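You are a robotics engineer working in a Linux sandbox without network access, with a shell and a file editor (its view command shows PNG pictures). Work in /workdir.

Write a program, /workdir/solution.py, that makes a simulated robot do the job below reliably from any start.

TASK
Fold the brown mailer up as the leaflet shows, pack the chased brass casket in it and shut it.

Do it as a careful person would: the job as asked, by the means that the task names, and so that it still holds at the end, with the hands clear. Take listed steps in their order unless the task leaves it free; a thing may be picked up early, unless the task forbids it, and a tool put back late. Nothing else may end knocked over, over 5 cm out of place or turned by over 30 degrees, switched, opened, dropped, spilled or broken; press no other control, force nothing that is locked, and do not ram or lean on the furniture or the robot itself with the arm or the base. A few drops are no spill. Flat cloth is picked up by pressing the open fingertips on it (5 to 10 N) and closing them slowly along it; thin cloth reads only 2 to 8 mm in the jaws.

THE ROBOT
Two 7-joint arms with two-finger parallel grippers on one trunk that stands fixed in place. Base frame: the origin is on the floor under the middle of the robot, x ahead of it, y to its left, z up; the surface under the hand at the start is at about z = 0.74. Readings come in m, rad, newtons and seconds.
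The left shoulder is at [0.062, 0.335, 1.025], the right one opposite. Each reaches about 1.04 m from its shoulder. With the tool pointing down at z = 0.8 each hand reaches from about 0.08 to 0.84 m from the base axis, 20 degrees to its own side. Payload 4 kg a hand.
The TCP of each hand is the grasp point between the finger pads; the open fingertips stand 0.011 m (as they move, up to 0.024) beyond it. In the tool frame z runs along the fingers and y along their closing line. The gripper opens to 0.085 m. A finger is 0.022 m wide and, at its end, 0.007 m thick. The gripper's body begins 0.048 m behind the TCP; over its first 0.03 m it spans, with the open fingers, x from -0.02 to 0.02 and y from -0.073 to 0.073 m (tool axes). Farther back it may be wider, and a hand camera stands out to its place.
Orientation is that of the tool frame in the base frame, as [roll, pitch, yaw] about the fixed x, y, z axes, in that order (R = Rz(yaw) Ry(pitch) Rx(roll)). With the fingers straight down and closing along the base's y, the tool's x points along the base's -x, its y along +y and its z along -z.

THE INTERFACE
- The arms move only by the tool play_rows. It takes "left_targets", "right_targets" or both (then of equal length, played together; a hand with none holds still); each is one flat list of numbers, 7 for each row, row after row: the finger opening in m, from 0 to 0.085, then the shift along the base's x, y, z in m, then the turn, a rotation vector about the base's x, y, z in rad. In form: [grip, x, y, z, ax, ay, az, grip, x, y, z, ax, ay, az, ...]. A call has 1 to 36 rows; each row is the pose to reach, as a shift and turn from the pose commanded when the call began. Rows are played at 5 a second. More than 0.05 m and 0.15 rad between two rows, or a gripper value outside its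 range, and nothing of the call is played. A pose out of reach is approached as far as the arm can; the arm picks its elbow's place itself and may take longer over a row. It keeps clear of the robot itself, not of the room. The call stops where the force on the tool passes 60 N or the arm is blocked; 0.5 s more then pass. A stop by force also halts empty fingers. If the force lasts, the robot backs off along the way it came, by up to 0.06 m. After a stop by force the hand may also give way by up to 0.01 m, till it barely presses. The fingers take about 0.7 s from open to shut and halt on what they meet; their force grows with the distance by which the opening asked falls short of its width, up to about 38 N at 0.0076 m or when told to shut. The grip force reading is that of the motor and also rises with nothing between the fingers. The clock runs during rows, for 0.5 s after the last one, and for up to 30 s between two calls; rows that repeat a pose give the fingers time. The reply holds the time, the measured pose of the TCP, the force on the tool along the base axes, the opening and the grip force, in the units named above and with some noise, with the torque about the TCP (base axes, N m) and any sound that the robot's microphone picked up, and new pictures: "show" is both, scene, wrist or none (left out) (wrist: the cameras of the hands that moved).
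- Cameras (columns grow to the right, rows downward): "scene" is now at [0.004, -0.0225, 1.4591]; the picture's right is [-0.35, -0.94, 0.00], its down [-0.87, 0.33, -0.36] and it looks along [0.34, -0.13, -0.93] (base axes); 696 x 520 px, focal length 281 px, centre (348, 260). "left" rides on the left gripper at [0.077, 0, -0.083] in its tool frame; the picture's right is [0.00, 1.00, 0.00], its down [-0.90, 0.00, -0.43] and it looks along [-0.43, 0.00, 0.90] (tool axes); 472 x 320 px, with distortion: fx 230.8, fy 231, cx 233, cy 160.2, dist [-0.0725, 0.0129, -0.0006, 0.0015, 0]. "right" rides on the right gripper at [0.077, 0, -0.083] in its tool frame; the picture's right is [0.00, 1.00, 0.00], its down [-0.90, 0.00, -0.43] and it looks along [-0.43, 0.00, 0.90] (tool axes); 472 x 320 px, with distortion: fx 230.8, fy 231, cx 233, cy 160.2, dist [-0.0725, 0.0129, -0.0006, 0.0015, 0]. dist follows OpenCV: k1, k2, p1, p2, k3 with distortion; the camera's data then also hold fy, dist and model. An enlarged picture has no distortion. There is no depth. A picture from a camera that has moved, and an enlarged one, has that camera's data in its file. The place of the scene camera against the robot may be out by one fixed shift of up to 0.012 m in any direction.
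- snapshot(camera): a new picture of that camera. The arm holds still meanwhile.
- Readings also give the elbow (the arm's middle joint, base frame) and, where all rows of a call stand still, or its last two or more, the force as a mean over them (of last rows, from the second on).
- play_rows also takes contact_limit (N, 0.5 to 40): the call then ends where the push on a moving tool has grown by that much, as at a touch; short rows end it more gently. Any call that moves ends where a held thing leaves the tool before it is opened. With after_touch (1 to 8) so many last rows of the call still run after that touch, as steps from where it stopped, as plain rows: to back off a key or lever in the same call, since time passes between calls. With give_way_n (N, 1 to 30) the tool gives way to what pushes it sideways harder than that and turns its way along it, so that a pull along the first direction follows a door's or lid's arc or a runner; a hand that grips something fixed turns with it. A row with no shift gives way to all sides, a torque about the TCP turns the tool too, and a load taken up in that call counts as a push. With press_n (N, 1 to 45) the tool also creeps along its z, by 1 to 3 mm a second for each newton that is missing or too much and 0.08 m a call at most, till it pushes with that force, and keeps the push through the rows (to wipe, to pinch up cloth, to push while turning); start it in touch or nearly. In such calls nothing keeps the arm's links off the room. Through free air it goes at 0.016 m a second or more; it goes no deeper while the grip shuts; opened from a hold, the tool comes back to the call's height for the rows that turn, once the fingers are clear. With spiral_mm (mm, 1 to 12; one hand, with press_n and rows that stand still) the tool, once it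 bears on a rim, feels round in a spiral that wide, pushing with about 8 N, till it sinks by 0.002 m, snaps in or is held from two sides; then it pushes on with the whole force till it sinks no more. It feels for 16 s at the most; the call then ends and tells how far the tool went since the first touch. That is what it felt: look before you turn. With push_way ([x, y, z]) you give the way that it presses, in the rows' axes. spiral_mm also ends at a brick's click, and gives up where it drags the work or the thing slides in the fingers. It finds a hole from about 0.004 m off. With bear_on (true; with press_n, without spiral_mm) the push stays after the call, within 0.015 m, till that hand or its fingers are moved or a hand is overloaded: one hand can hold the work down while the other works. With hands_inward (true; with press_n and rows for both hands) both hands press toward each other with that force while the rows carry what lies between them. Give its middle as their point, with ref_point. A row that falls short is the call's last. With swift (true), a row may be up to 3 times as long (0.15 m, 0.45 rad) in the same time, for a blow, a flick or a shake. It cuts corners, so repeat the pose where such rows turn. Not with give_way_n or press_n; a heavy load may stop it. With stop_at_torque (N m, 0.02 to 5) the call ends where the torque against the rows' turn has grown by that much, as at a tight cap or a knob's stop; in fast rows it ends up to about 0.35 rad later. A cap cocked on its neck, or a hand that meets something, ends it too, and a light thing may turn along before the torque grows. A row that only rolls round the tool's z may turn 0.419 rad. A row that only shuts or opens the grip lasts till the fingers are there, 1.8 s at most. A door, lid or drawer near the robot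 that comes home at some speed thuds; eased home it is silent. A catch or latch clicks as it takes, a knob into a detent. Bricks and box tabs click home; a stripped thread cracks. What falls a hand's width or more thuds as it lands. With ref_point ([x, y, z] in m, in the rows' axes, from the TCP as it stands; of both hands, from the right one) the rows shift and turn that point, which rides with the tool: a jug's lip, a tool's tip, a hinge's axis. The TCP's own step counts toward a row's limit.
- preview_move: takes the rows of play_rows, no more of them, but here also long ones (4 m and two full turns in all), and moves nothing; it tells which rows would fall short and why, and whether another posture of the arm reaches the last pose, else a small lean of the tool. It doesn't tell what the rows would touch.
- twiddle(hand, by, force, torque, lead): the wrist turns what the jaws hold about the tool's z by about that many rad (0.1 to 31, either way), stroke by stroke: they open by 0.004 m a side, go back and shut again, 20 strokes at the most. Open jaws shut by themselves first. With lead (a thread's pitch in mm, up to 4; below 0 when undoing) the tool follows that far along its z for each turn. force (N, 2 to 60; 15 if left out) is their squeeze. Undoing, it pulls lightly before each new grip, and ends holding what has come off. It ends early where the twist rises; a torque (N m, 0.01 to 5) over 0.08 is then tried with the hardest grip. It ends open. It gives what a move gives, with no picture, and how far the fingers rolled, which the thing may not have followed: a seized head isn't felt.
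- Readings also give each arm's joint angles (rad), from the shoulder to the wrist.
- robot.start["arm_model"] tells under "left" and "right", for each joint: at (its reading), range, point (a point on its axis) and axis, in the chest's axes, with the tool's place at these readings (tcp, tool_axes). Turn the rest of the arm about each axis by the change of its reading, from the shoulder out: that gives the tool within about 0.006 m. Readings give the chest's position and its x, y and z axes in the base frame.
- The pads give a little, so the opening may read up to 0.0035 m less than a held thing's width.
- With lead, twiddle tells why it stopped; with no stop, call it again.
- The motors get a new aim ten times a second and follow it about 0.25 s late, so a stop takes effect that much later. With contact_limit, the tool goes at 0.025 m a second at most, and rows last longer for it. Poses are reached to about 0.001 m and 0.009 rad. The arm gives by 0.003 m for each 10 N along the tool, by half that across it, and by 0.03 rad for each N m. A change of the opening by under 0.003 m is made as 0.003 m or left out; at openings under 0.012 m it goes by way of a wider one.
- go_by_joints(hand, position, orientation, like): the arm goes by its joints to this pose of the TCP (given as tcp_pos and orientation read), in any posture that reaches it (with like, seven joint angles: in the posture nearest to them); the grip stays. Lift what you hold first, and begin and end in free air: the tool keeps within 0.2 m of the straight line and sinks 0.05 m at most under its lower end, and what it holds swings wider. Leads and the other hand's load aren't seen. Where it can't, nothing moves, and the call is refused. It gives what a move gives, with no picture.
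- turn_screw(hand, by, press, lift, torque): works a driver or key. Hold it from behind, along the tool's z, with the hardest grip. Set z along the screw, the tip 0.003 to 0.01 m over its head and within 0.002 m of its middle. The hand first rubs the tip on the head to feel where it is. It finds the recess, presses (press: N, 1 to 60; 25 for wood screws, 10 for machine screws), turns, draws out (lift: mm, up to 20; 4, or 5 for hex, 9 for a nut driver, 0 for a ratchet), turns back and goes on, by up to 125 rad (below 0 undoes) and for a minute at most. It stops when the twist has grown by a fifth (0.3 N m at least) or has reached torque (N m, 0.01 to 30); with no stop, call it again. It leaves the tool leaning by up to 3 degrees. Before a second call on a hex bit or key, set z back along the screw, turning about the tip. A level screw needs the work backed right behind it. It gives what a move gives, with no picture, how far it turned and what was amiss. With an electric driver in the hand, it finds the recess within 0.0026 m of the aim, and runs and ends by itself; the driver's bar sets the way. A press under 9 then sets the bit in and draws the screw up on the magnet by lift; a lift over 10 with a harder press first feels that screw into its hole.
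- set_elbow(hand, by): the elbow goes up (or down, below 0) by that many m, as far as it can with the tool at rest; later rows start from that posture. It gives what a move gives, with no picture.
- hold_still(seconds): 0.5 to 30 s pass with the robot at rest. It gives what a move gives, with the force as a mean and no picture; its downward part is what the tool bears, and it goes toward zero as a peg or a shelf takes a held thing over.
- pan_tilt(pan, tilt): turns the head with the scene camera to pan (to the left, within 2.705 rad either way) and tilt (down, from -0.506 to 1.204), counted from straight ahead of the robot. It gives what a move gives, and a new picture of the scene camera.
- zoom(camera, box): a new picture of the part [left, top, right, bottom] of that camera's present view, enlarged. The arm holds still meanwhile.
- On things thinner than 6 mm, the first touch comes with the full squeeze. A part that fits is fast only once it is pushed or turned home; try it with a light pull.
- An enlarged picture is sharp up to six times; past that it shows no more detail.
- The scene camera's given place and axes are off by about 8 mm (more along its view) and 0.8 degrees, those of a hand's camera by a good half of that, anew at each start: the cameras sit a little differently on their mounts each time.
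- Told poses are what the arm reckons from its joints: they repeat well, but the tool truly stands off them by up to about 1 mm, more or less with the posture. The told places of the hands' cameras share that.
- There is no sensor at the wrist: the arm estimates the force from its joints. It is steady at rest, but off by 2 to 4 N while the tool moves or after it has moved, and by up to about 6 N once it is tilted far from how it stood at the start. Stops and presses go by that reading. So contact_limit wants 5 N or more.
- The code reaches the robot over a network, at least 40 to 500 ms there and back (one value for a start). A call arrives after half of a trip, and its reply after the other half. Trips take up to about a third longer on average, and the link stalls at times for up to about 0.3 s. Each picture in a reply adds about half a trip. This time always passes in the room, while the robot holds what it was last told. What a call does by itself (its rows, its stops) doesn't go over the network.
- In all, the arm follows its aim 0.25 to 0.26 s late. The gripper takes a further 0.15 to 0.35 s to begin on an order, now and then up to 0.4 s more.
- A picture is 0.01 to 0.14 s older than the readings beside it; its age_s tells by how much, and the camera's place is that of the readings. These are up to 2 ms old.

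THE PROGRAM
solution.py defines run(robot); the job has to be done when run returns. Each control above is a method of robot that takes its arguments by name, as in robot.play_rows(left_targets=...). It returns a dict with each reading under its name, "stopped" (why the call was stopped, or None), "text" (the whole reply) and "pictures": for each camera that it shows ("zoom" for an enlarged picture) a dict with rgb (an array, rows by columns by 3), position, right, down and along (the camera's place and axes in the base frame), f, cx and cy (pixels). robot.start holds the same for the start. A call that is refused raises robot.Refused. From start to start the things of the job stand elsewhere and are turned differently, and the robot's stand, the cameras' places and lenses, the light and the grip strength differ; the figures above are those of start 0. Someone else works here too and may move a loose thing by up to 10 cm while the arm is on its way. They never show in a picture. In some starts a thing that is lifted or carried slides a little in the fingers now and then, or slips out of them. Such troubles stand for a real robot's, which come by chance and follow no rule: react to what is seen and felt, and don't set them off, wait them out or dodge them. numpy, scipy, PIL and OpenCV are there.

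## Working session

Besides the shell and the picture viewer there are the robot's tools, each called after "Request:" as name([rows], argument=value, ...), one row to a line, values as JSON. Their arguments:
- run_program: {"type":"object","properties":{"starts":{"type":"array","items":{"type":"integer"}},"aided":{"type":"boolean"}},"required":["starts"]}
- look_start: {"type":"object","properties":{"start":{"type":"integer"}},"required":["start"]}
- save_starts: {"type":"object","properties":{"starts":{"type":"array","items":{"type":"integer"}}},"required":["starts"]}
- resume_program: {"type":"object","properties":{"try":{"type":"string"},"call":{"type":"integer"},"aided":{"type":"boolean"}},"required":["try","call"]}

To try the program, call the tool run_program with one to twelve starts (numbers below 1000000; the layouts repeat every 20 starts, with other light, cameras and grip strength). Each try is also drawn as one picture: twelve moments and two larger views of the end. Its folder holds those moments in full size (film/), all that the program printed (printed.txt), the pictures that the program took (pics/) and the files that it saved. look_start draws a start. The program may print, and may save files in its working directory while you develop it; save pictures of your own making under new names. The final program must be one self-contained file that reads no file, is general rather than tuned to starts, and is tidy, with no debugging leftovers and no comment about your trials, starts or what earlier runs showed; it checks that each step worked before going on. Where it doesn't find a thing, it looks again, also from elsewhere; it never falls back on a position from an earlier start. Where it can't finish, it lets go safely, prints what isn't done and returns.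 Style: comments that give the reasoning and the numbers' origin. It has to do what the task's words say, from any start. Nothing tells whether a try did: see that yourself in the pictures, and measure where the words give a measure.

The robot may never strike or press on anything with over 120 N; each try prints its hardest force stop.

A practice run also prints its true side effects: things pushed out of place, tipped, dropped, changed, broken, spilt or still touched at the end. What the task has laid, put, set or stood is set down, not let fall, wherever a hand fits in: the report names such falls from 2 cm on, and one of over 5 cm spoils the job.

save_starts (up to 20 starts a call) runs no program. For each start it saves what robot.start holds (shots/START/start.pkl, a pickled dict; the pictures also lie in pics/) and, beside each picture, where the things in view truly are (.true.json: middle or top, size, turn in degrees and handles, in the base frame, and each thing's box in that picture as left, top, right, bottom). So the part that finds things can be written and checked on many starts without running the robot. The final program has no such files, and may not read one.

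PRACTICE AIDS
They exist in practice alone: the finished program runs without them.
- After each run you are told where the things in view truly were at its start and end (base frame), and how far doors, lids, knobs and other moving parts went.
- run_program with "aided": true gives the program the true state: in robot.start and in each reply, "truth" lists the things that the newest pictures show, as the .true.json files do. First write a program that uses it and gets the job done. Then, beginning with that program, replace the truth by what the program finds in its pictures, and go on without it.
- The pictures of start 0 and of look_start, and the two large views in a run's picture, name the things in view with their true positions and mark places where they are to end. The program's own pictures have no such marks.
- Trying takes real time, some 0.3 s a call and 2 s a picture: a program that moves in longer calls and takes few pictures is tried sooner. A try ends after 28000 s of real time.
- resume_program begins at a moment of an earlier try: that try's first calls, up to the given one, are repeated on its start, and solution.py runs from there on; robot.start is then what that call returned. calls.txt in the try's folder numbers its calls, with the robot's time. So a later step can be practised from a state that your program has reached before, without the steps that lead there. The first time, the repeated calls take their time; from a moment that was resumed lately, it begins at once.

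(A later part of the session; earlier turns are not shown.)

Request:
run_program(starts=[1,2,3,12,14,19], aided=true)

```text
start 1: the program ran to its end; ended at 453 s after 227 calls; force stops 0; side effects: none; picture: runs/049_start1/film.png
truly, at the start (base frame, m): brown mailer middle [0.393, -0.074, 0.741], turned -107.0 degrees; chased brass casket middle [0.472, 0.204, 0.756], turned 112.0 degrees; brown mailer inside top [0.397, -0.075, 0.743], turned -107.0 degrees; brown mailer right lid wing middle [0.519, -0.221, 0.741], turned to 0.0 degrees (shut 90.0, open 0.0); brown mailer right back ear middle [0.437, -0.207, 0.741], turned to 0.0 degrees (shut 90.0, open 0.0); brown mailer lid middle [0.549, -0.123, 0.741], turned to -0.0 degrees (shut 90.0, open 0.0); brown mailer back wall middle [0.472, -0.099, 0.741], turned to -0.0 degrees (shut 90.0, open 0.0); brown mailer right outer wall middle [0.357, -0.19, 0.741], turned to -0.0 degrees (shut 90.0, open 0.0); brown mailer right wall top middle [0.347, -0.221, 0.741], turned to 0.0 degrees (shut 90.0, open 0.0); brown mailer tuck flap middle [0.623, -0.146, 0.741], turned to -0.0 degrees (shut 90.0, open 0.0); brown mailer right inner wall middle [0.338, -0.251, 0.741], turned to 0.0 degrees (shut 90.0, open 0.0); brown mailer left inner wall middle [0.448, 0.103, 0.741], turned to 0.0 degrees (shut 90.0, open 0.0); brown mailer left wall top middle [0.439, 0.073, 0.741], turned to 0.0 degrees (shut 90.0, open 0.0); brown mailer right front ear middle [0.282, -0.158, 0.741], turned to -0.0 degrees (shut 90.0, open 0.0); brown mailer left lid wing middle [0.58, -0.025, 0.741], turned to 0.0 degrees (shut 90.0, open 0.0); brown mailer left back ear middle [0.504, 0.01, 0.741],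 turned to 0.0 degrees (shut 90.0, open 0.0)
truly, at the end (base frame, m): brown mailer middle [0.466, -0.141, 0.741], turned -86.0 degrees; chased brass casket middle [0.472, 0.204, 0.756], turned 112.0 degrees; brown mailer inside top [0.47, -0.14, 0.743], turned -86.0 degrees; brown mailer right inner wall middle [0.474, -0.276, 0.786], turned to 21.8 degrees (shut 90.0, open 0.0); brown mailer left lid wing middle [0.544, -0.033, 0.846], turned to -1.4 degrees (shut 90.0, open 0.0); brown mailer right wall top middle [0.475, -0.289, 0.758], turned to 81.6 degrees (shut 90.0, open 0.0); brown mailer right lid wing middle [0.557, -0.238, 0.846], turned to -1.1 degrees (shut 90.0, open 0.0); brown mailer left inner wall middle [0.454, 0.044, 0.742], turned to -0.0 degrees (shut 90.0, open 0.0); brown mailer left wall top middle [0.456, 0.013, 0.742], turned to 0.0 degrees (shut 90.0, open 0.0); brown mailer right front ear middle [0.438, -0.235, 0.771], turned to 83.6 degrees (shut 90.0, open 0.0); brown mailer left front ear middle [0.427, -0.051, 0.771], turned to 84.2 degrees (shut 90.0, open 0.0); brown mailer left back ear middle [0.495, -0.045, 0.772], turned to 81.3 degrees (shut 90.0, open 0.0); brown mailer right outer wall middle [0.473, -0.262, 0.748], turned to 12.7 degrees (shut 90.0, open 0.0); brown mailer left outer wall middle [0.458, -0.019, 0.742], turned to 0.1 degrees (shut 90.0, open 0.0); brown mailer right back ear middle [0.507, -0.232, 0.772], turned to 80.3 degrees (shut 90.0, open 0.0); brown mailer lid middle [0.55, -0.135, 0.845], turned to -16.0 degrees (shut 90.0, open 0.0)
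truly, parts that move: brown mailer right lid wing turns from 90 (shut) to 0 (open) degrees: 0 at the start, -1.1 to 0 on the way, -1.1 at the end; brown mailer right back ear turns from 90 (shut) to 0 (open) degrees: 0 at the start, -16.5 to 141.5 on the way, 80.3 at the end; brown mailer lid turns from 90 (shut) to 0 (open) degrees: -0 at the start, -36.1 to 20.9 on the way, -16 at the end; brown mailer back wall turns from 90 (shut) to 0 (open) degrees: -0 at the start, -1.1 to 142.2 on the way, 81.3 at the end; brown mailer right outer wall turns from 90 (shut) to 0 (open) degrees: -0 at the start, -0 to 89.9 on the way, 12.7 at the end; brown mailer right wall top turns from 90 (shut) to 0 (open) degrees: 0 at the start, 0 to 136.6 on the way, 81.6 at the end; brown mailer tuck flap turns from 90 (shut) to 0 (open) degrees: -0 at the start, -0.1 to 6.5 on the way, -0.1 at the end; brown mailer right inner wall turns from 90 (shut) to 0 (open) degrees: 0 at the start, -1.3 to 122.6 on the way, 21.8 at the end

start 2: the program ran to its end; ended at 750 s after 332 calls; force stops 0; side effects: none; picture: runs/049_start2/film.png
truly, at the start (base frame, m): brown mailer middle [0.402, -0.013, 0.741], turned -120.0 degrees; chased brass casket middle [0.421, 0.274, 0.756], turned 143.0 degrees; brown mailer inside top [0.406, -0.015, 0.743], turned -120.0 degrees; brown mailer left inner wall middle [0.495, 0.147, 0.741], turned to 0.0 degrees (shut 90.0, open 0.0); brown mailer left wall top middle [0.479, 0.12, 0.741], turned to 0.0 degrees (shut 90.0, open 0.0); brown mailer right back ear middle [0.416, -0.152, 0.741], turned to 0.0 degrees (shut 90.0, open 0.0); brown mailer back wall middle [0.474, -0.055, 0.741], turned to -0.0 degrees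 (shut 90.0, open 0.0); brown mailer right lid wing middle [0.493, -0.184, 0.741], turned to 0.0 degrees (shut 90.0, open 0.0); brown mailer left front ear middle [0.389, 0.125, 0.741], turned to -0.0 degrees (shut 90.0, open 0.0); brown mailer lid middle [0.544, -0.095, 0.741], turned to -0.0 degrees (shut 90.0, open 0.0); brown mailer right outer wall middle [0.341, -0.119, 0.741], turned to -0.0 degrees (shut 90.0, open 0.0); brown mailer left outer wall middle [0.463, 0.092, 0.741], turned to -0.0 degrees (shut 90.0, open 0.0); brown mailer right wall top middle [0.325, -0.147, 0.741], turned to 0.0 degrees (shut 90.0, open 0.0); brown mailer right inner wall middle [0.31, -0.174, 0.741], turned to 0.0 degrees (shut 90.0, open 0.0); brown mailer tuck flap middle [0.611, -0.134, 0.741], turned to -0.0 degrees (shut 90.0, open 0.0); brown mailer right front ear middle [0.275, -0.071, 0.741], turned to -0.0 degrees (shut 90.0, open 0.0)
truly, at the end (base frame, m): brown mailer middle [0.466, -0.143, 0.741], turned -90.0 degrees; chased brass casket middle [0.461, -0.145, 0.759], turned 89.0 degrees; brown mailer left wall top middle [0.466, -0.053, 0.798], turned to 93.3 degrees (shut 90.0, open 0.0); brown mailer right wall top middle [0.466, -0.234, 0.798], turned to 92.2 degrees (shut 90.0, open 0.0); brown mailer left outer wall middle [0.466, -0.05, 0.77], turned to 89.5 degrees (shut 90.0, open 0.0); brown mailer right outer wall middle [0.466, -0.237, 0.77], turned to 89.5 degrees (shut 90.0, open 0.0); brown mailer left front ear middle [0.436, -0.053, 0.769], turned to 89.5 degrees (shut 90.0, open 0.0); brown mailer left inner wall middle [0.466, -0.057, 0.77], turned to 85.9 degrees (shut 90.0, open 0.0); brown mailer left lid wing middle [0.467, -0.065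, 0.776], turned to 98.8 degrees (shut 90.0, open 0.0); brown mailer right inner wall middle [0.466, -0.23, 0.77], turned to 87.1 degrees (shut 90.0, open 0.0); brown mailer right lid wing middle [0.467, -0.221, 0.776], turned to 101.6 degrees (shut 90.0, open 0.0); brown mailer left back ear middle [0.496, -0.053, 0.768], turned to 89.5 degrees (shut 90.0, open 0.0); brown mailer lid middle [0.467, -0.143, 0.796], turned to 91.5 degrees (shut 90.0, open 0.0); brown mailer front wall middle [0.412, -0.143, 0.77], turned to 89.4 degrees (shut 90.0, open 0.0); brown mailer tuck flap middle [0.415, -0.143, 0.769], turned to 88.0 degrees (shut 90.0, open 0.0); brown mailer back wall middle [0.52, -0.144, 0.77], turned to 91.0 degrees (shut 90.0, open 0.0)
truly, parts that move: brown mailer left inner wall turns from 90 (shut) to 0 (open) degrees: 0 at the start, -4.1 to 108.3 on the way, 85.9 at the end; brown mailer left wall top turns from 90 (shut) to 0 (open) degrees: 0 at the start, 0 to 99.5 on the way, 93.3 at the end; brown mailer right back ear turns from 90 (shut) to 0 (open) degrees: 0 at the start, -17.2 to 141.1 on the way, 89.5 at the end; brown mailer back wall turns from 90 (shut) to 0 (open) degrees: -0 at the start, -1.2 to 142.5 on the way, 91 at the end; brown mailer right lid wing turns from 90 (shut) to 0 (open) degrees: 0 at the start, -1.5 to 172 on the way, 101.6 at the end; brown mailer left front ear turns from 90 (shut) to 0 (open) degrees: -0 at the start, -23.7 to 146.7 on the way, 89.5 at the end; brown mailer lid turns from 90 (shut) to 0 (open) degrees: -0 at the start, -60.9 to 91.5 on the way, 91.5 at the end; brown mailer right outer wall turns from 90 (shut) to 0 (open) degrees: -0 at the start, -0 to 90.4 on the way, 89.5 at the end

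start 3: the program ran to its end; ended at 916 s after 386 calls; force stops 1, the hardest at 60 N; side effects: none; picture: runs/049_start3/film.png
truly, at the start (base frame, m): brown mailer middle [0.391, -0.149, 0.741], turned -79.0 degrees; chased brass casket middle [0.418, 0.166, 0.756], turned -116.0 degrees; brown mailer inside top [0.394, -0.149, 0.743], turned -79.0 degrees; brown mailer right inner wall middle [0.427, -0.331, 0.741], turned to 0.0 degrees (shut 90.0, open 0.0); brown mailer right wall top middle [0.421, -0.3, 0.741], turned to 0.0 degrees (shut 90.0, open 0.0); brown mailer right back ear middle [0.493, -0.245, 0.741], turned to 0.0 degrees (shut 90.0, open 0.0); brown mailer right outer wall middle [0.415, -0.269, 0.741], turned to -0.0 degrees (shut 90.0, open 0.0); brown mailer right lid wing middle [0.572, -0.218, 0.741], turned to 0.0 degrees (shut 90.0, open 0.0); brown mailer left lid wing middle [0.531, -0.016, 0.741], turned to 0.0 degrees (shut 90.0, open 0.0); brown mailer left back ear middle [0.448, -0.022, 0.741], turned to 0.0 degrees (shut 90.0, open 0.0); brown mailer right front ear middle [0.333, -0.277, 0.741], turned to -0.0 degrees (shut 90.0, open 0.0); brown mailer left inner wall middle [0.354, 0.032, 0.741], turned to 0.0 degrees (shut 90.0, open 0.0); brown mailer left wall top middle [0.36, 0.002, 0.741], turned to 0.0 degrees (shut 90.0, open 0.0); brown mailer left outer wall middle [0.366, -0.03, 0.741], turned to -0.0 degrees (shut 90.0, open 0.0); brown mailer back wall middle [0.472, -0.133, 0.741], turned to -0.0 degrees (shut 90.0, open 0.0); leaflet middle [0.794, -0.2, 0.873], turned -78.0 degrees
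truly, at the end (base frame, m): brown mailer middle [0.472, -0.134, 0.741], turned -84.0 degrees; chased brass casket middle [0.467, -0.134, 0.759], turned -84.0 degrees; brown mailer inside top [0.476, -0.134, 0.743], turned -84.0 degrees; brown mailer right wall top middle [0.481, -0.224, 0.798], turned to 92.8 degrees (shut 90.0, open 0.0); brown mailer left wall top middle [0.463, -0.045, 0.798], turned to 93.5 degrees (shut 90.0, open 0.0); brown mailer right outer wall middle [0.481, -0.227, 0.77], turned to 89.5 degrees (shut 90.0, open 0.0); brown mailer left outer wall middle [0.462, -0.041, 0.77], turned to 89.5 degrees (shut 90.0, open 0.0); brown mailer right inner wall middle [0.481, -0.22, 0.77], turned to 86.5 degrees (shut 90.0, open 0.0); brown mailer left inner wall middle [0.463, -0.048, 0.77], turned to 85.7 degrees (shut 90.0, open 0.0); brown mailer right lid wing middle [0.481, -0.212, 0.776], turned to 101.8 degrees (shut 90.0, open 0.0); brown mailer left lid wing middle [0.465, -0.055, 0.775], turned to 96.0 degrees (shut 90.0, open 0.0); brown mailer left front ear middle [0.432, -0.048, 0.769], turned to 89.5 degrees (shut 90.0, open 0.0); brown mailer left back ear middle [0.492, -0.042, 0.768], turned to 89.5 degrees (shut 90.0, open 0.0); brown mailer right back ear middle [0.511, -0.221, 0.768], turned to 89.5 degrees (shut 90.0, open 0.0); brown mailer lid middle [0.472, -0.134, 0.796], turned to 91.5 degrees (shut 90.0, open 0.0); brown mailer front wall middle [0.418, -0.14, 0.77], turned to 89.4 degrees (shut 90.0, open 0.0)
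truly, parts that move: brown mailer right inner wall turns from 90 (shut) to 0 (open) degrees: 0 at the start, -5.2 to 109.4 on the way, 86.5 at the end; brown mailer right wall top turns from 90 (shut) to 0 (open) degrees: 0 at the start, 0 to 98.7 on the way, 92.8 at the end; brown mailer right back ear turns from 90 (shut) to 0 (open) degrees: 0 at the start, -20.6 to 144.6 on the way, 89.5 at the end; brown mailer right outer wall turns from 90 (shut) to 0 (open) degrees: -0 at the start, -0 to 90.9 on the way, 89.5 at the end; brown mailer right lid wing turns from 90 (shut) to 0 (open) degrees: 0 at the start, -1.7 to 172 on the way, 101.8 at the end; brown mailer left lid wing turns from 90 (shut) to 0 (open) degrees: 0 at the start, -1.2 to 172 on the way, 96 at the end; brown mailer left back ear turns from 90 (shut) to 0 (open) degrees: 0 at the start, -20.6 to 141.3 on the way, 89.5 at the end; brown mailer right front ear turns from 90 (shut) to 0 (open) degrees: -0 at the start, -21.9 to 149.3 on the way, 89.5 at the end

start 12: the program ran to its end; ended at 200 s after 93 calls; force stops 1, the hardest at 60 N; side effects: none; picture: runs/049_start12/film.png
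truly, at the start (base frame, m): brown mailer middle [0.465, -0.12, 0.741], turned -109.0 degrees; chased brass casket middle [0.531, 0.255, 0.756], turned -119.0 degrees; brown mailer inside top [0.468, -0.121, 0.743], turned -109.0 degrees; brown mailer right back ear middle [0.505, -0.254, 0.741], turned to 0.0 degrees (shut 90.0, open 0.0); brown mailer right wall top middle [0.415, -0.266, 0.741], turned to 0.0 degrees (shut 90.0, open 0.0); brown mailer right outer wall middle [0.425, -0.235, 0.741], turned to -0.0 degrees (shut 90.0, open 0.0); brown mailer right inner wall middle [0.405, -0.295, 0.741], turned to 0.0 degrees (shut 90.0, open 0.0); brown mailer left inner wall middle [0.524, 0.055, 0.741], turned to 0.0 degrees (shut 90.0, open 0.0); brown mailer right lid wing middle [0.587, -0.27, 0.741], turned to 0.0 degrees (shut 90.0, open 0.0); brown mailer right front ear middle [0.351, -0.201, 0.741], turned to -0.0 degrees (shut 90.0, open 0.0); brown mailer left wall top middle [0.514, 0.026, 0.741], turned to 0.0 degrees (shut 90.0, open 0.0); brown mailer back wall middle [0.543, -0.147, 0.741], turned to -0.0 degrees (shut 90.0, open 0.0); brown mailer left front ear middle [0.425, 0.014, 0.741], turned to -0.0 degrees (shut 90.0, open 0.0); brown mailer left outer wall middle [0.504, -0.004, 0.741], turned to -0.0 degrees (shut 90.0, open 0.0); brown mailer lid middle [0.619, -0.173, 0.741], turned to -0.0 degrees (shut 90.0, open 0.0); brown mailer front wall middle [0.387, -0.093, 0.741], turned to 0.0 degrees (shut 90.0, open 0.0)
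truly, at the end (base frame, m): brown mailer middle [0.348, -0.131, 0.747], turned -90.0 degrees; chased brass casket middle [0.531, 0.255, 0.756], turned -119.0 degrees; brown mailer inside top [0.352, -0.131, 0.749], turned -90.0 degrees; brown mailer left inner wall middle [0.348, 0.054, 0.748], turned to 0.0 degrees (shut 90.0, open 0.0); brown mailer right inner wall middle [0.349, -0.316, 0.748], turned to -0.0 degrees (shut 90.0, open 0.0); brown mailer left wall top middle [0.348, 0.023, 0.748], turned to 0.1 degrees (shut 90.0, open 0.0); brown mailer right wall top middle [0.349, -0.285, 0.748], turned to 0.1 degrees (shut 90.0, open 0.0); brown mailer left outer wall middle [0.348, -0.009, 0.748], turned to 0.7 degrees (shut 90.0, open 0.0); brown mailer right outer wall middle [0.349, -0.253, 0.748], turned to 0.7 degrees (shut 90.0, open 0.0); brown mailer left back ear middle [0.429, -0.018, 0.756], turned to -0.0 degrees (shut 90.0, open 0.0); brown mailer right back ear middle [0.429, -0.245, 0.756], turned to 0.0 degrees (shut 90.0, open 0.0); brown mailer right front ear middle [0.268, -0.245, 0.738], turned to 1.2 degrees (shut 90.0, open 0.0); brown mailer left front ear middle [0.268, -0.018, 0.738], turned to 1.4 degrees (shut 90.0, open 0.0); brown mailer left lid wing middle [0.511, -0.028, 0.753], turned to 0.0 degrees (shut 90.0, open 0.0); brown mailer right lid wing middle [0.512, -0.234, 0.753], turned to 0.2 degrees (shut 90.0, open 0.0); brown mailer back wall middle [0.431, -0.131, 0.756], turned to 0.2 degrees (shut 90.0, open 0.0)
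truly, parts that move: brown mailer right back ear turns from 90 (shut) to 0 (open) degrees: 0 at the start, 0 to 0 on the way, 0 at the end; brown mailer right wall top turns from 90 (shut) to 0 (open) degrees: 0 at the start, 0 to 0.1 on the way, 0.1 at the end; brown mailer right outer wall turns from 90 (shut) to 0 (open) degrees: -0 at the start, -0.1 to 1.2 on the way, 0.7 at the end; brown mailer right inner wall turns from 90 (shut) to 0 (open) degrees: 0 at the start, 0 to 0 on the way, -0 at the end; brown mailer left inner wall turns from 90 (shut) to 0 (open) degrees: 0 at the start, 0 to 0 on the way, 0 at the end; brown mailer right lid wing turns from 90 (shut) to 0 (open) degrees: 0 at the start, 0 to 0.2 on the way, 0.2 at the end; brown mailer right front ear turns from 90 (shut) to 0 (open) degrees: -0 at the start, -0 to 1.2 on the way, 1.2 at the end; brown mailer left wall top turns from 90 (shut) to 0 (open) degrees: 0 at the start, 0 to 0.1 on the way, 0.1 at the end

start 14: the program ran to its end; ended at 498 s after 247 calls; force stops 0; side effects: none; picture: runs/049_start14/film.png
truly, at the start (base frame, m): brown mailer middle [0.382, -0.059, 0.741], turned -61.0 degrees; chased brass casket middle [0.394, 0.219, 0.756], turned -38.0 degrees; brown mailer inside top [0.385, -0.057, 0.743], turned -61.0 degrees; brown mailer left lid wing middle [0.474, 0.111, 0.741], turned to 0.0 degrees (shut 90.0, open 0.0); brown mailer right inner wall middle [0.472, -0.22, 0.741], turned to 0.0 degrees (shut 90.0, open 0.0); brown mailer right wall top middle [0.457, -0.193, 0.741], turned to 0.0 degrees (shut 90.0, open 0.0); brown mailer tuck flap middle [0.591, 0.059, 0.741], turned to -0.0 degrees (shut 90.0, open 0.0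); brown mailer left back ear middle [0.397, 0.08, 0.741], turned to 0.0 degrees (shut 90.0, open 0.0); brown mailer right outer wall middle [0.441, -0.165, 0.741], turned to -0.0 degrees (shut 90.0, open 0.0); brown mailer lid middle [0.524, 0.021, 0.741], turned to -0.0 degrees (shut 90.0, open 0.0); brown mailer right back ear middle [0.508, -0.118, 0.741], turned to 0.0 degrees (shut 90.0, open 0.0); brown mailer right front ear middle [0.367, -0.198, 0.741], turned to -0.0 degrees (shut 90.0, open 0.0); brown mailer back wall middle [0.454, -0.018, 0.741], turned to -0.0 degrees (shut 90.0, open 0.0); brown mailer right lid wing middle [0.575, -0.068, 0.741], turned to 0.0 degrees (shut 90.0, open 0.0); brown mailer left wall top middle [0.306, 0.075, 0.741], turned to 0.0 degrees (shut 90.0, open 0.0); brown mailer left outer wall middle [0.322, 0.047, 0.741], turned to -0.0 degrees (shut 90.0, open 0.0)
truly, at the end (base frame, m): brown mailer middle [0.633, -0.377, 0.741], turned -102.0 degrees; chased brass casket middle [0.394, 0.219, 0.756], turned -38.0 degrees; brown mailer inside top [0.637, -0.378, 0.743], turned -102.0 degrees; brown mailer right inner wall middle [0.608, -0.499, 0.809], turned to 66.0 degrees (shut 90.0, open 0.0); brown mailer right lid wing middle [0.71, -0.498, 0.84], turned to -1.1 degrees (shut 90.0, open 0.0); brown mailer right wall top middle [0.605, -0.512, 0.783], turned to 14.8 degrees (shut 90.0, open 0.0); brown mailer left inner wall middle [0.67, -0.197, 0.75], turned to 1.0 degrees (shut 90.0, open 0.0); brown mailer right back ear middle [0.652, -0.481, 0.774], turned to 70.9 degrees (shut 90.0, open 0.0); brown mailer right outer wall middle [0.609, -0.49, 0.761], turned to 42.1 degrees (shut 90.0, open 0.0); brown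 mailer left wall top middle [0.664, -0.227, 0.747], turned to 1.0 degrees (shut 90.0, open 0.0); brown mailer left front ear middle [0.619, -0.28, 0.771], turned to 83.3 degrees (shut 90.0, open 0.0); brown mailer right front ear middle [0.58, -0.463, 0.771], turned to 78.9 degrees (shut 90.0, open 0.0); brown mailer left outer wall middle [0.658, -0.258, 0.744], turned to 4.7 degrees (shut 90.0, open 0.0); brown mailer left lid wing middle [0.751, -0.297, 0.841], turned to 1.2 degrees (shut 90.0, open 0.0); brown mailer left back ear middle [0.69, -0.294, 0.774], turned to 81.0 degrees (shut 90.0, open 0.0); leaflet middle [0.826, -0.164, 0.873], turned -94.0 degrees
truly, parts that move: brown mailer left lid wing turns from 90 (shut) to 0 (open) degrees: 0 at the start, -1.1 to 1.4 on the way, 1.2 at the end; brown mailer right inner wall turns from 90 (shut) to 0 (open) degrees: 0 at the start, -1.6 to 117.1 on the way, 66 at the end; brown mailer right wall top turns from 90 (shut) to 0 (open) degrees: 0 at the start, -1.7 to 80.3 on the way, 14.8 at the end; brown mailer tuck flap turns from 90 (shut) to 0 (open) degrees: -0 at the start, -0.1 to 6.1 on the way, -0.1 at the end; brown mailer left back ear turns from 90 (shut) to 0 (open) degrees: 0 at the start, -14.9 to 144 on the way, 81 at the end; brown mailer right outer wall turns from 90 (shut) to 0 (open) degrees: -0 at the start, -0 to 90.8 on the way, 42.1 at the end; brown mailer lid turns from 90 (shut) to 0 (open) degrees: -0 at the start, -35.9 to 18 on the way, -16.3 at the end; brown mailer right back ear turns from 90 (shut) to 0 (open) degrees: 0 at the start, -14.9 to 143.2 on the way, 70.9 at the end

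start 19: the program ran to its end; ended at 198 s after 90 calls; force stops 0; side effects: none; picture: runs/049_start19/film.png
truly, at the start (base frame, m): brown mailer middle [0.446, -0.093, 0.741], turned -78.0 degrees; chased brass casket middle [0.527, 0.199, 0.756], turned -119.0 degrees; brown mailer inside top [0.45, -0.092, 0.743], turned -78.0 degrees; brown mailer left back ear middle [0.502, 0.035, 0.741], turned to 0.0 degrees (shut 90.0, open 0.0); brown mailer left lid wing middle [0.586, 0.041, 0.741], turned to 0.0 degrees (shut 90.0, open 0.0); brown mailer left inner wall middle [0.408, 0.088, 0.741], turned to 0.0 degrees (shut 90.0, open 0.0); brown mailer right outer wall middle [0.471, -0.212, 0.741], turned to -0.0 degrees (shut 90.0, open 0.0); brown mailer left wall top middle [0.414, 0.058, 0.741], turned to 0.0 degrees (shut 90.0, open 0.0); brown mailer right wall top middle [0.478, -0.243, 0.741], turned to 0.0 degrees (shut 90.0, open 0.0); brown mailer right back ear middle [0.549, -0.187, 0.741], turned to 0.0 degrees (shut 90.0, open 0.0); brown mailer right inner wall middle [0.484, -0.274, 0.741], turned to 0.0 degrees (shut 90.0, open 0.0); brown mailer left outer wall middle [0.421, 0.027, 0.741], turned to -0.0 degrees (shut 90.0, open 0.0); brown mailer right front ear middle [0.39, -0.221, 0.741], turned to -0.0 degrees (shut 90.0, open 0.0); brown mailer right lid wing middle [0.628, -0.16, 0.741], turned to 0.0 degrees (shut 90.0, open 0.0); brown mailer back wall middle [0.527, -0.076, 0.741], turned to -0.0 degrees (shut 90.0, open 0.0); brown mailer front wall middle [0.366, -0.11, 0.741], turned to 0.0 degrees (shut 90.0, open 0.0)
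truly, at the end (base frame, m): brown mailer middle [0.35, -0.136, 0.742], turned -90.0 degrees; chased brass casket middle [0.527, 0.199, 0.756], turned -119.0 degrees; brown mailer inside top [0.354, -0.136, 0.744], turned -90.0 degrees; brown mailer right inner wall middle [0.35, -0.321, 0.743], turned to -0.0 degrees (shut 90.0, open 0.0); brown mailer left inner wall middle [0.35, 0.05, 0.743], turned to -0.0 degrees (shut 90.0, open 0.0); brown mailer right wall top middle [0.35, -0.289, 0.743], turned to 0.0 degrees (shut 90.0, open 0.0); brown mailer left wall top middle [0.35, 0.018, 0.743], turned to 0.0 degrees (shut 90.0, open 0.0); brown mailer right outer wall middle [0.35, -0.258, 0.743], turned to 0.7 degrees (shut 90.0, open 0.0); brown mailer left outer wall middle [0.35, -0.014, 0.743], turned to 0.7 degrees (shut 90.0, open 0.0); brown mailer right front ear middle [0.269, -0.249, 0.739], turned to 1.3 degrees (shut 90.0, open 0.0); brown mailer left front ear middle [0.269, -0.022, 0.739], turned to 1.4 degrees (shut 90.0, open 0.0); brown mailer right back ear middle [0.431, -0.249, 0.743], turned to -0.0 degrees (shut 90.0, open 0.0); brown mailer left back ear middle [0.431, -0.022, 0.743], turned to -0.0 degrees (shut 90.0, open 0.0); brown mailer right lid wing middle [0.514, -0.238, 0.742], turned to 0.0 degrees (shut 90.0, open 0.0); brown mailer left lid wing middle [0.514, -0.033, 0.742], turned to 0.0 degrees (shut 90.0, open 0.0); brown mailer front wall middle [0.268, -0.136, 0.738], turned to -6.8 degrees (shut 90.0, open 0.0)
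truly, parts that move: brown mailer left back ear turns from 90 (shut) to 0 (open) degrees: 0 at the start, 0 to 0 on the way, -0 at the end; brown mailer left lid wing turns from 90 (shut) to 0 (open) degrees: 0 at the start, 0 to 0 on the way, 0 at the end; brown mailer left inner wall turns from 90 (shut) to 0 (open) degrees: 0 at the start, 0 to 0 on the way, -0 at the end; brown mailer right outer wall turns from 90 (shut) to 0 (open) degrees: -0 at the start, -0 to 2.8 on the way, 0.7 at the end; brown mailer left wall top turns from 90 (shut) to 0 (open) degrees: 0 at the start, 0 to 0.1 on the way, 0 at the end; brown mailer right wall top turns from 90 (shut) to 0 (open) degrees: 0 at the start, 0 to 0.1 on the way, 0 at the end; brown mailer right back ear turns from 90 (shut) to 0 (open) degrees: 0 at the start, 0 to 0 on the way, -0 at the end; brown mailer right inner wall turns from 90 (shut) to 0 (open) degrees: 0 at the start, 0 to 0 on the way, -0 at the end
```

```bash
cd /workdir; for d in runs/049_*; do echo "$d: $(grep -c . $d/log.txt) lines"; grep -E -A1 'SETBACK|FAILED|DONE' $d/log.txt | cut -c1-220 | head -12; done
```

```text
runs/049_start1: 26 lines
FAILED lock_side+1 227                                                                                                                           ~~~~~~~~~~~~~~~^^^^^^
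  File "solution.py", line 1394, in perform
runs/049_start12: 13 lines
  SETBACK break_front c83 stopped in row 32 (left hand): the force on the tool passed its limit at 60 N (the readings are from after the stop); the commanded pose is now the measured one [1387, 941, 196, 183]
7 c93 t198 break_front [ 348.4 -130.5  -90. ] e [ 0.   0.8 -0.3] FW=-2-14 L=-13+15 TF=-0-9 
FAILED break_front 93 tions)
           ~~~~~~~^^^^^^^^^^^^^^^^^^^^^^^^^^^^^^^^
runs/049_start14: 29 lines
  SETBACK lock_side+1 c234 the mailer is not to be made out [1387, 1156, 1464, 781]
20 c247 t498 lock_side+1 [ 637.1 -379.9 -102.7] e [ 4.1 -2.6 -0.9] BW=73+16 RBE=71+17 ROW=42+7 RWT=15+28 RIW=66-4 
FAILED lock_side+1 247 self.park(*(s for s in HAND if s not in self.pins))
    ~~~~~~~~~^^^^^^^^^^^^^^^^^^^^^^^^^^^^^^^^^^^^^^^^^^
runs/049_start19: 11 lines
FAILED break_front 90                                                                                                                           ~~~~~~~~~~~~~~~^^^^^^
  File "solution.py", line 1394, in perform
runs/049_start2: 27 lines
DONE 749.4
runs/049_start3: 32 lines
  SETBACK push_back c80 stopped in row 10 (left hand): the force on the tool passed its limit at 60 N (the readings are from after the stop); the commanded pose is now the measured one [1387, 991, 196, 183]
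7 c90 t201 push_back [ 339.6 -129.1  -90.1] e [-0.2  0.6  0.2] BW=81+1 
--
  SETBACK raise_side-1 c246 the fingers did not shut on one layer of card [1387, 1077, 1047]
20 c256 t566 raise_side-1 [ 468.5 -135.6  -85.9] e [0.7 1.3 0.2] RWT=93-9 RIW=86+10 LOW=0-4 LWT=0+2 LIW=-0+2 k2
--
DONE 914.9
```

```bash
cd /workdir; ls; wc -l src/*.py; ls runs | tail -12; cat src/a_base.py | head -330
```

```text
dev
geo.py
pics
runs
shots
solution.py
src
start0
  226 src/a_base.py
  405 src/b_vision.py
  778 src/c_job.py
   38 src/z_collect.py
   83 src/z_dev.py
   11 src/z_exp.py
    2 src/z_state.py
 1543 total
044_start17
044_start8
045_start0
046_start0
047_start0
048_start0
049_start1
049_start12
049_start14
049_start19
049_start2
049_start3
"""Fold a roll-end mailer (FEFCO 0427) as its leaflet shows, pack the casket and shut the lid.

Lengths are in mm and angles in degrees, except in the calls to the robot. The mailer's own frame has
u to its right, v toward its lid and w up from the table, with the origin under the middle of its base.
A side is +1 (right) or -1 (left), an end +1 (back) or -1 (front).
"""
import re
from collections import namedtuple
from contextlib import suppress
from functools import partial

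import cv2
import numpy as np
from scipy.spatial.transform import Rotation

TABLE = 740.0                    # height of the table top
CARD = 2.8                       # thickness of the board; its creases lie half way up
CASKET = np.array([92.0, 52.0, 31.0])
HAND = {1: "right", -1: "left"}
END = {1: "back", -1: "front"}
EX, EY, EZ = np.eye(3)


class Setback(Exception):
    """A step did not go as planned."""


# ---------------------------------------------------------------- geometry

def sin(a):
    return np.sin(np.radians(a))


def cos(a):
    return np.cos(np.radians(a))


def polar(a):
    return np.array([cos(a), sin(a)])


def unit(v):
    return np.asarray(v, float) / np.linalg.norm(v)


def wrap(a, period=360.0):
    return (a + period / 2) % period - period / 2


def turn(axis, a=1.0):
    """Rotation by a degrees about an axis; the axis' length scales the angle."""
    return Rotation.from_rotvec(np.asarray(axis, float) * np.radians(a)).as_matrix()


def rotvec(R):
    return Rotation.from_matrix(R).as_rotvec()


def aim(z, x):
    """Tool axes with the fingers along z and the camera on the side of x."""
    z = unit(z)
    x = unit(x - z * np.dot(x, z))
    return np.column_stack([x, np.cross(z, x), z])


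def down(roll=0.0, front=0.0, right=0.0):
    """Fingers down, closing along u, camera toward the robot; then rolled anticlockwise and leant,
    wrist first, toward the mailer's front and right."""
    return turn(EX, front) @ turn(EY, right) @ turn(EZ, roll) @ aim(-EZ, -EY)


def blend(keys, n):
    """The first key and n even steps from each key to the next."""
    keys = np.array(keys, float)
    return [keys[0]] + [a + (b - a) * t for a, b in zip(keys, keys[1:]) for t in np.arange(1, n + 1) / n]


def reach_of(opening):
    """How far the fingertips stand beyond the TCP: they swing forward as they shut."""
    return np.interp(opening, [20, 35, 50, 70, 85], [24.4, 23.2, 21.3, 16.8, 11.3])


class Pose(namedtuple("Pose", "tcp R opening")):
    @property
    def tip(self):
        return self.tcp + self.R[:, 2] * reach_of(self.opening)

    def moved(self, shift):
        return self._replace(tcp=self.tcp + shift)

    def opened(self, opening):
        return self._replace(opening=opening)


class Frame:
    """A place on the table: x, y and the turn of its u axis in the robot's base frame."""

    def __init__(self, x, y, yaw):
        self.place = np.array([x, y, yaw], float)
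        self.origin = np.array([x, y, TABLE])
        self.R = turn(EZ, yaw)

    def world(self, points):
        return self.origin + np.asarray(points, float) @ self.R.T

    def local(self, points):
        return (points - self.origin) @ self.R

    def tip(self, point, R, opening=0.0):
        """The pose that puts the middle between the fingertips at a point of this frame."""
        R = self.R @ R
        return Pose(self.world(point) - R[:, 2] * reach_of(opening), R, opening)


# ---------------------------------------------------------------- the arms

class Arms:
    """Plays absolute poses; the robot wants them relative to the pose last commanded."""

    def __init__(self, robot):
        self.robot = robot
        self.reply = robot.start
        self.sent = {h: self.measured(h) for h in HAND.values()}
        self.clicks = 0

    def call(self, name, **arguments):
        try:
            reply = getattr(self.robot, name)(**arguments)
        except self.robot.Refused as why:
            raise Setback(f"{name} was refused: {why}") from why
        if "left_tcp_pos" in reply:
            self.reply = reply
        for heard in re.findall(r"heard:(.*)", reply["text"]):
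            self.clicks += heard.count("click")
        return reply

    def measured(self, hand):
        R = Rotation.from_euler("xyz", self.reply[hand + "_orientation"]).as_matrix()
        return Pose(np.array(self.reply[hand + "_tcp_pos"]) * 1000, R, self.opening(hand))

    def opening(self, hand):
        return float(np.clip(self.reply[hand + "_opening"] * 1000, 0, 85))

    def resync(self, hand):
        self.sent[hand] = self.measured(hand).opened(self.sent[hand].opening)

    def wait(self, seconds):
        return self.call("hold_still", seconds=seconds)

    def rows(self, hand, poses, step):
        """Straight lines through the poses, within the robot's 0.15 rad a row."""
        rows, a = [], self.sent[hand]
        for b in poses:
            swing = rotvec(b.R @ a.R.T)
            n = max(1, int(np.ceil(max(np.linalg.norm(b.tcp - a.tcp) / step, np.linalg.norm(swing) / 0.14))))
            rows += [Pose(a.tcp + (b.tcp - a.tcp) * t, turn(swing, np.degrees(t)) @ a.R,
                          a.opening + (b.opening - a.opening) * t) for t in np.arange(1, n + 1) / n]
            a = b
        return rows

    def go(self, paths, step=40.0, slips=3, **options):
        """Takes each hand through its poses, step mm a row. True if a touch ended the move."""
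        rows = {h: self.rows(h, poses, step) for h, poses in paths.items()}
        total = max(len(r) for r in rows.values())
        rows = {h: r + r[-1:] * (total - len(r)) for h, r in rows.items()}
        done = 0
        while done < total:
            batch = {h: r[done:done + 36] for h, r in rows.items()}
            targets = {h + "_targets": [float(x) for p in r for x in (
                np.clip(p.opening, 0, 85) / 1000, *(p.tcp - self.sent[h].tcp) / 1000,
                *rotvec(p.R @ self.sent[h].R.T))] for h, r in batch.items()}
            reply = self.call("play_rows", **targets, **options)
            for h, r in batch.items():
                self.sent[h] = r[-1]
            why = reply["stopped"] or ("a pose is out of reach" if "out of reach" in reply["text"] else None)
            if why:
                for h in rows:
                    self.resync(h)
                if "contact_limit" in options and "as was asked" in why:
                    return True
                row = re.search(r"row (\d+)", why)
                if not slips or "left the tool" not in why or not row:
                    raise Setback(why)
                # Springy card that slips off a finger reads as a lost load: go on from there.
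                rest = {h: r[min(done + int(row[1]), total) - 1:] for h, r in rows.items()}
                return self.go(rest, step, slips - 1, **options)
            if "press_n" in options:
                # The commanded pose has crept down, to 0.3 mm a newton under the measured one.
                for h in rows:
                    sunk = self.measured(h).tcp[2] - self.sent[h].tcp[2] - 0.3 * options["press_n"]
                    self.sent[h] = self.sent[h].moved(EZ * sunk)
            done += 36
        return False

    def move(self, hand, poses, step=40.0, **options):
        return self.go({hand: poses}, step, **options)

    def repose(self, hand, pose, joints):
        """To a pose in the posture nearest to these joint angles."""
        self.call("go_by_joints", hand=hand, position=(pose.tcp / 1000).tolist(), like=joints,
                  orientation=Rotation.from_matrix(pose.R).as_euler("xyz").tolist())
        self.resync(hand)

    def grip(self, hand, opening, rows=4, **options):
        """Opens or shuts on the spot; what the fingers then read."""
        self.move(hand, [self.sent[hand].opened(opening)] * rows, **options)
        return self.opening(hand)

    def press(self, hand, newtons, rows=4, **options):
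        self.move(hand, [self.sent[hand]] * rows, press_n=newtons, push_way=[0, 0, -1], **options)

    def lift(self, *hands, by=30.0):
        """Straight up off a press, which leaves the commanded pose unknown until the hand is free."""
        self.go({h: [self.sent[h].moved(EZ * by)] for h in hands}, 10)
        for h in hands:
            self.resync(h)

    def insist(self, hand, pose):
        """The arm gives under a sideways load: command past the pose until the tip is there."""
        for _ in range(3):
            lag = pose.tip - self.measured(hand).opened(pose.opening).tip
            if np.linalg.norm(lag) < 1.2:
                break
            past = self.sent[hand].tcp - pose.tcp + 1.25 * lag
            self.move(hand, [pose.moved(past * min(1, 22 / np.linalg.norm(past)))], 4)
```

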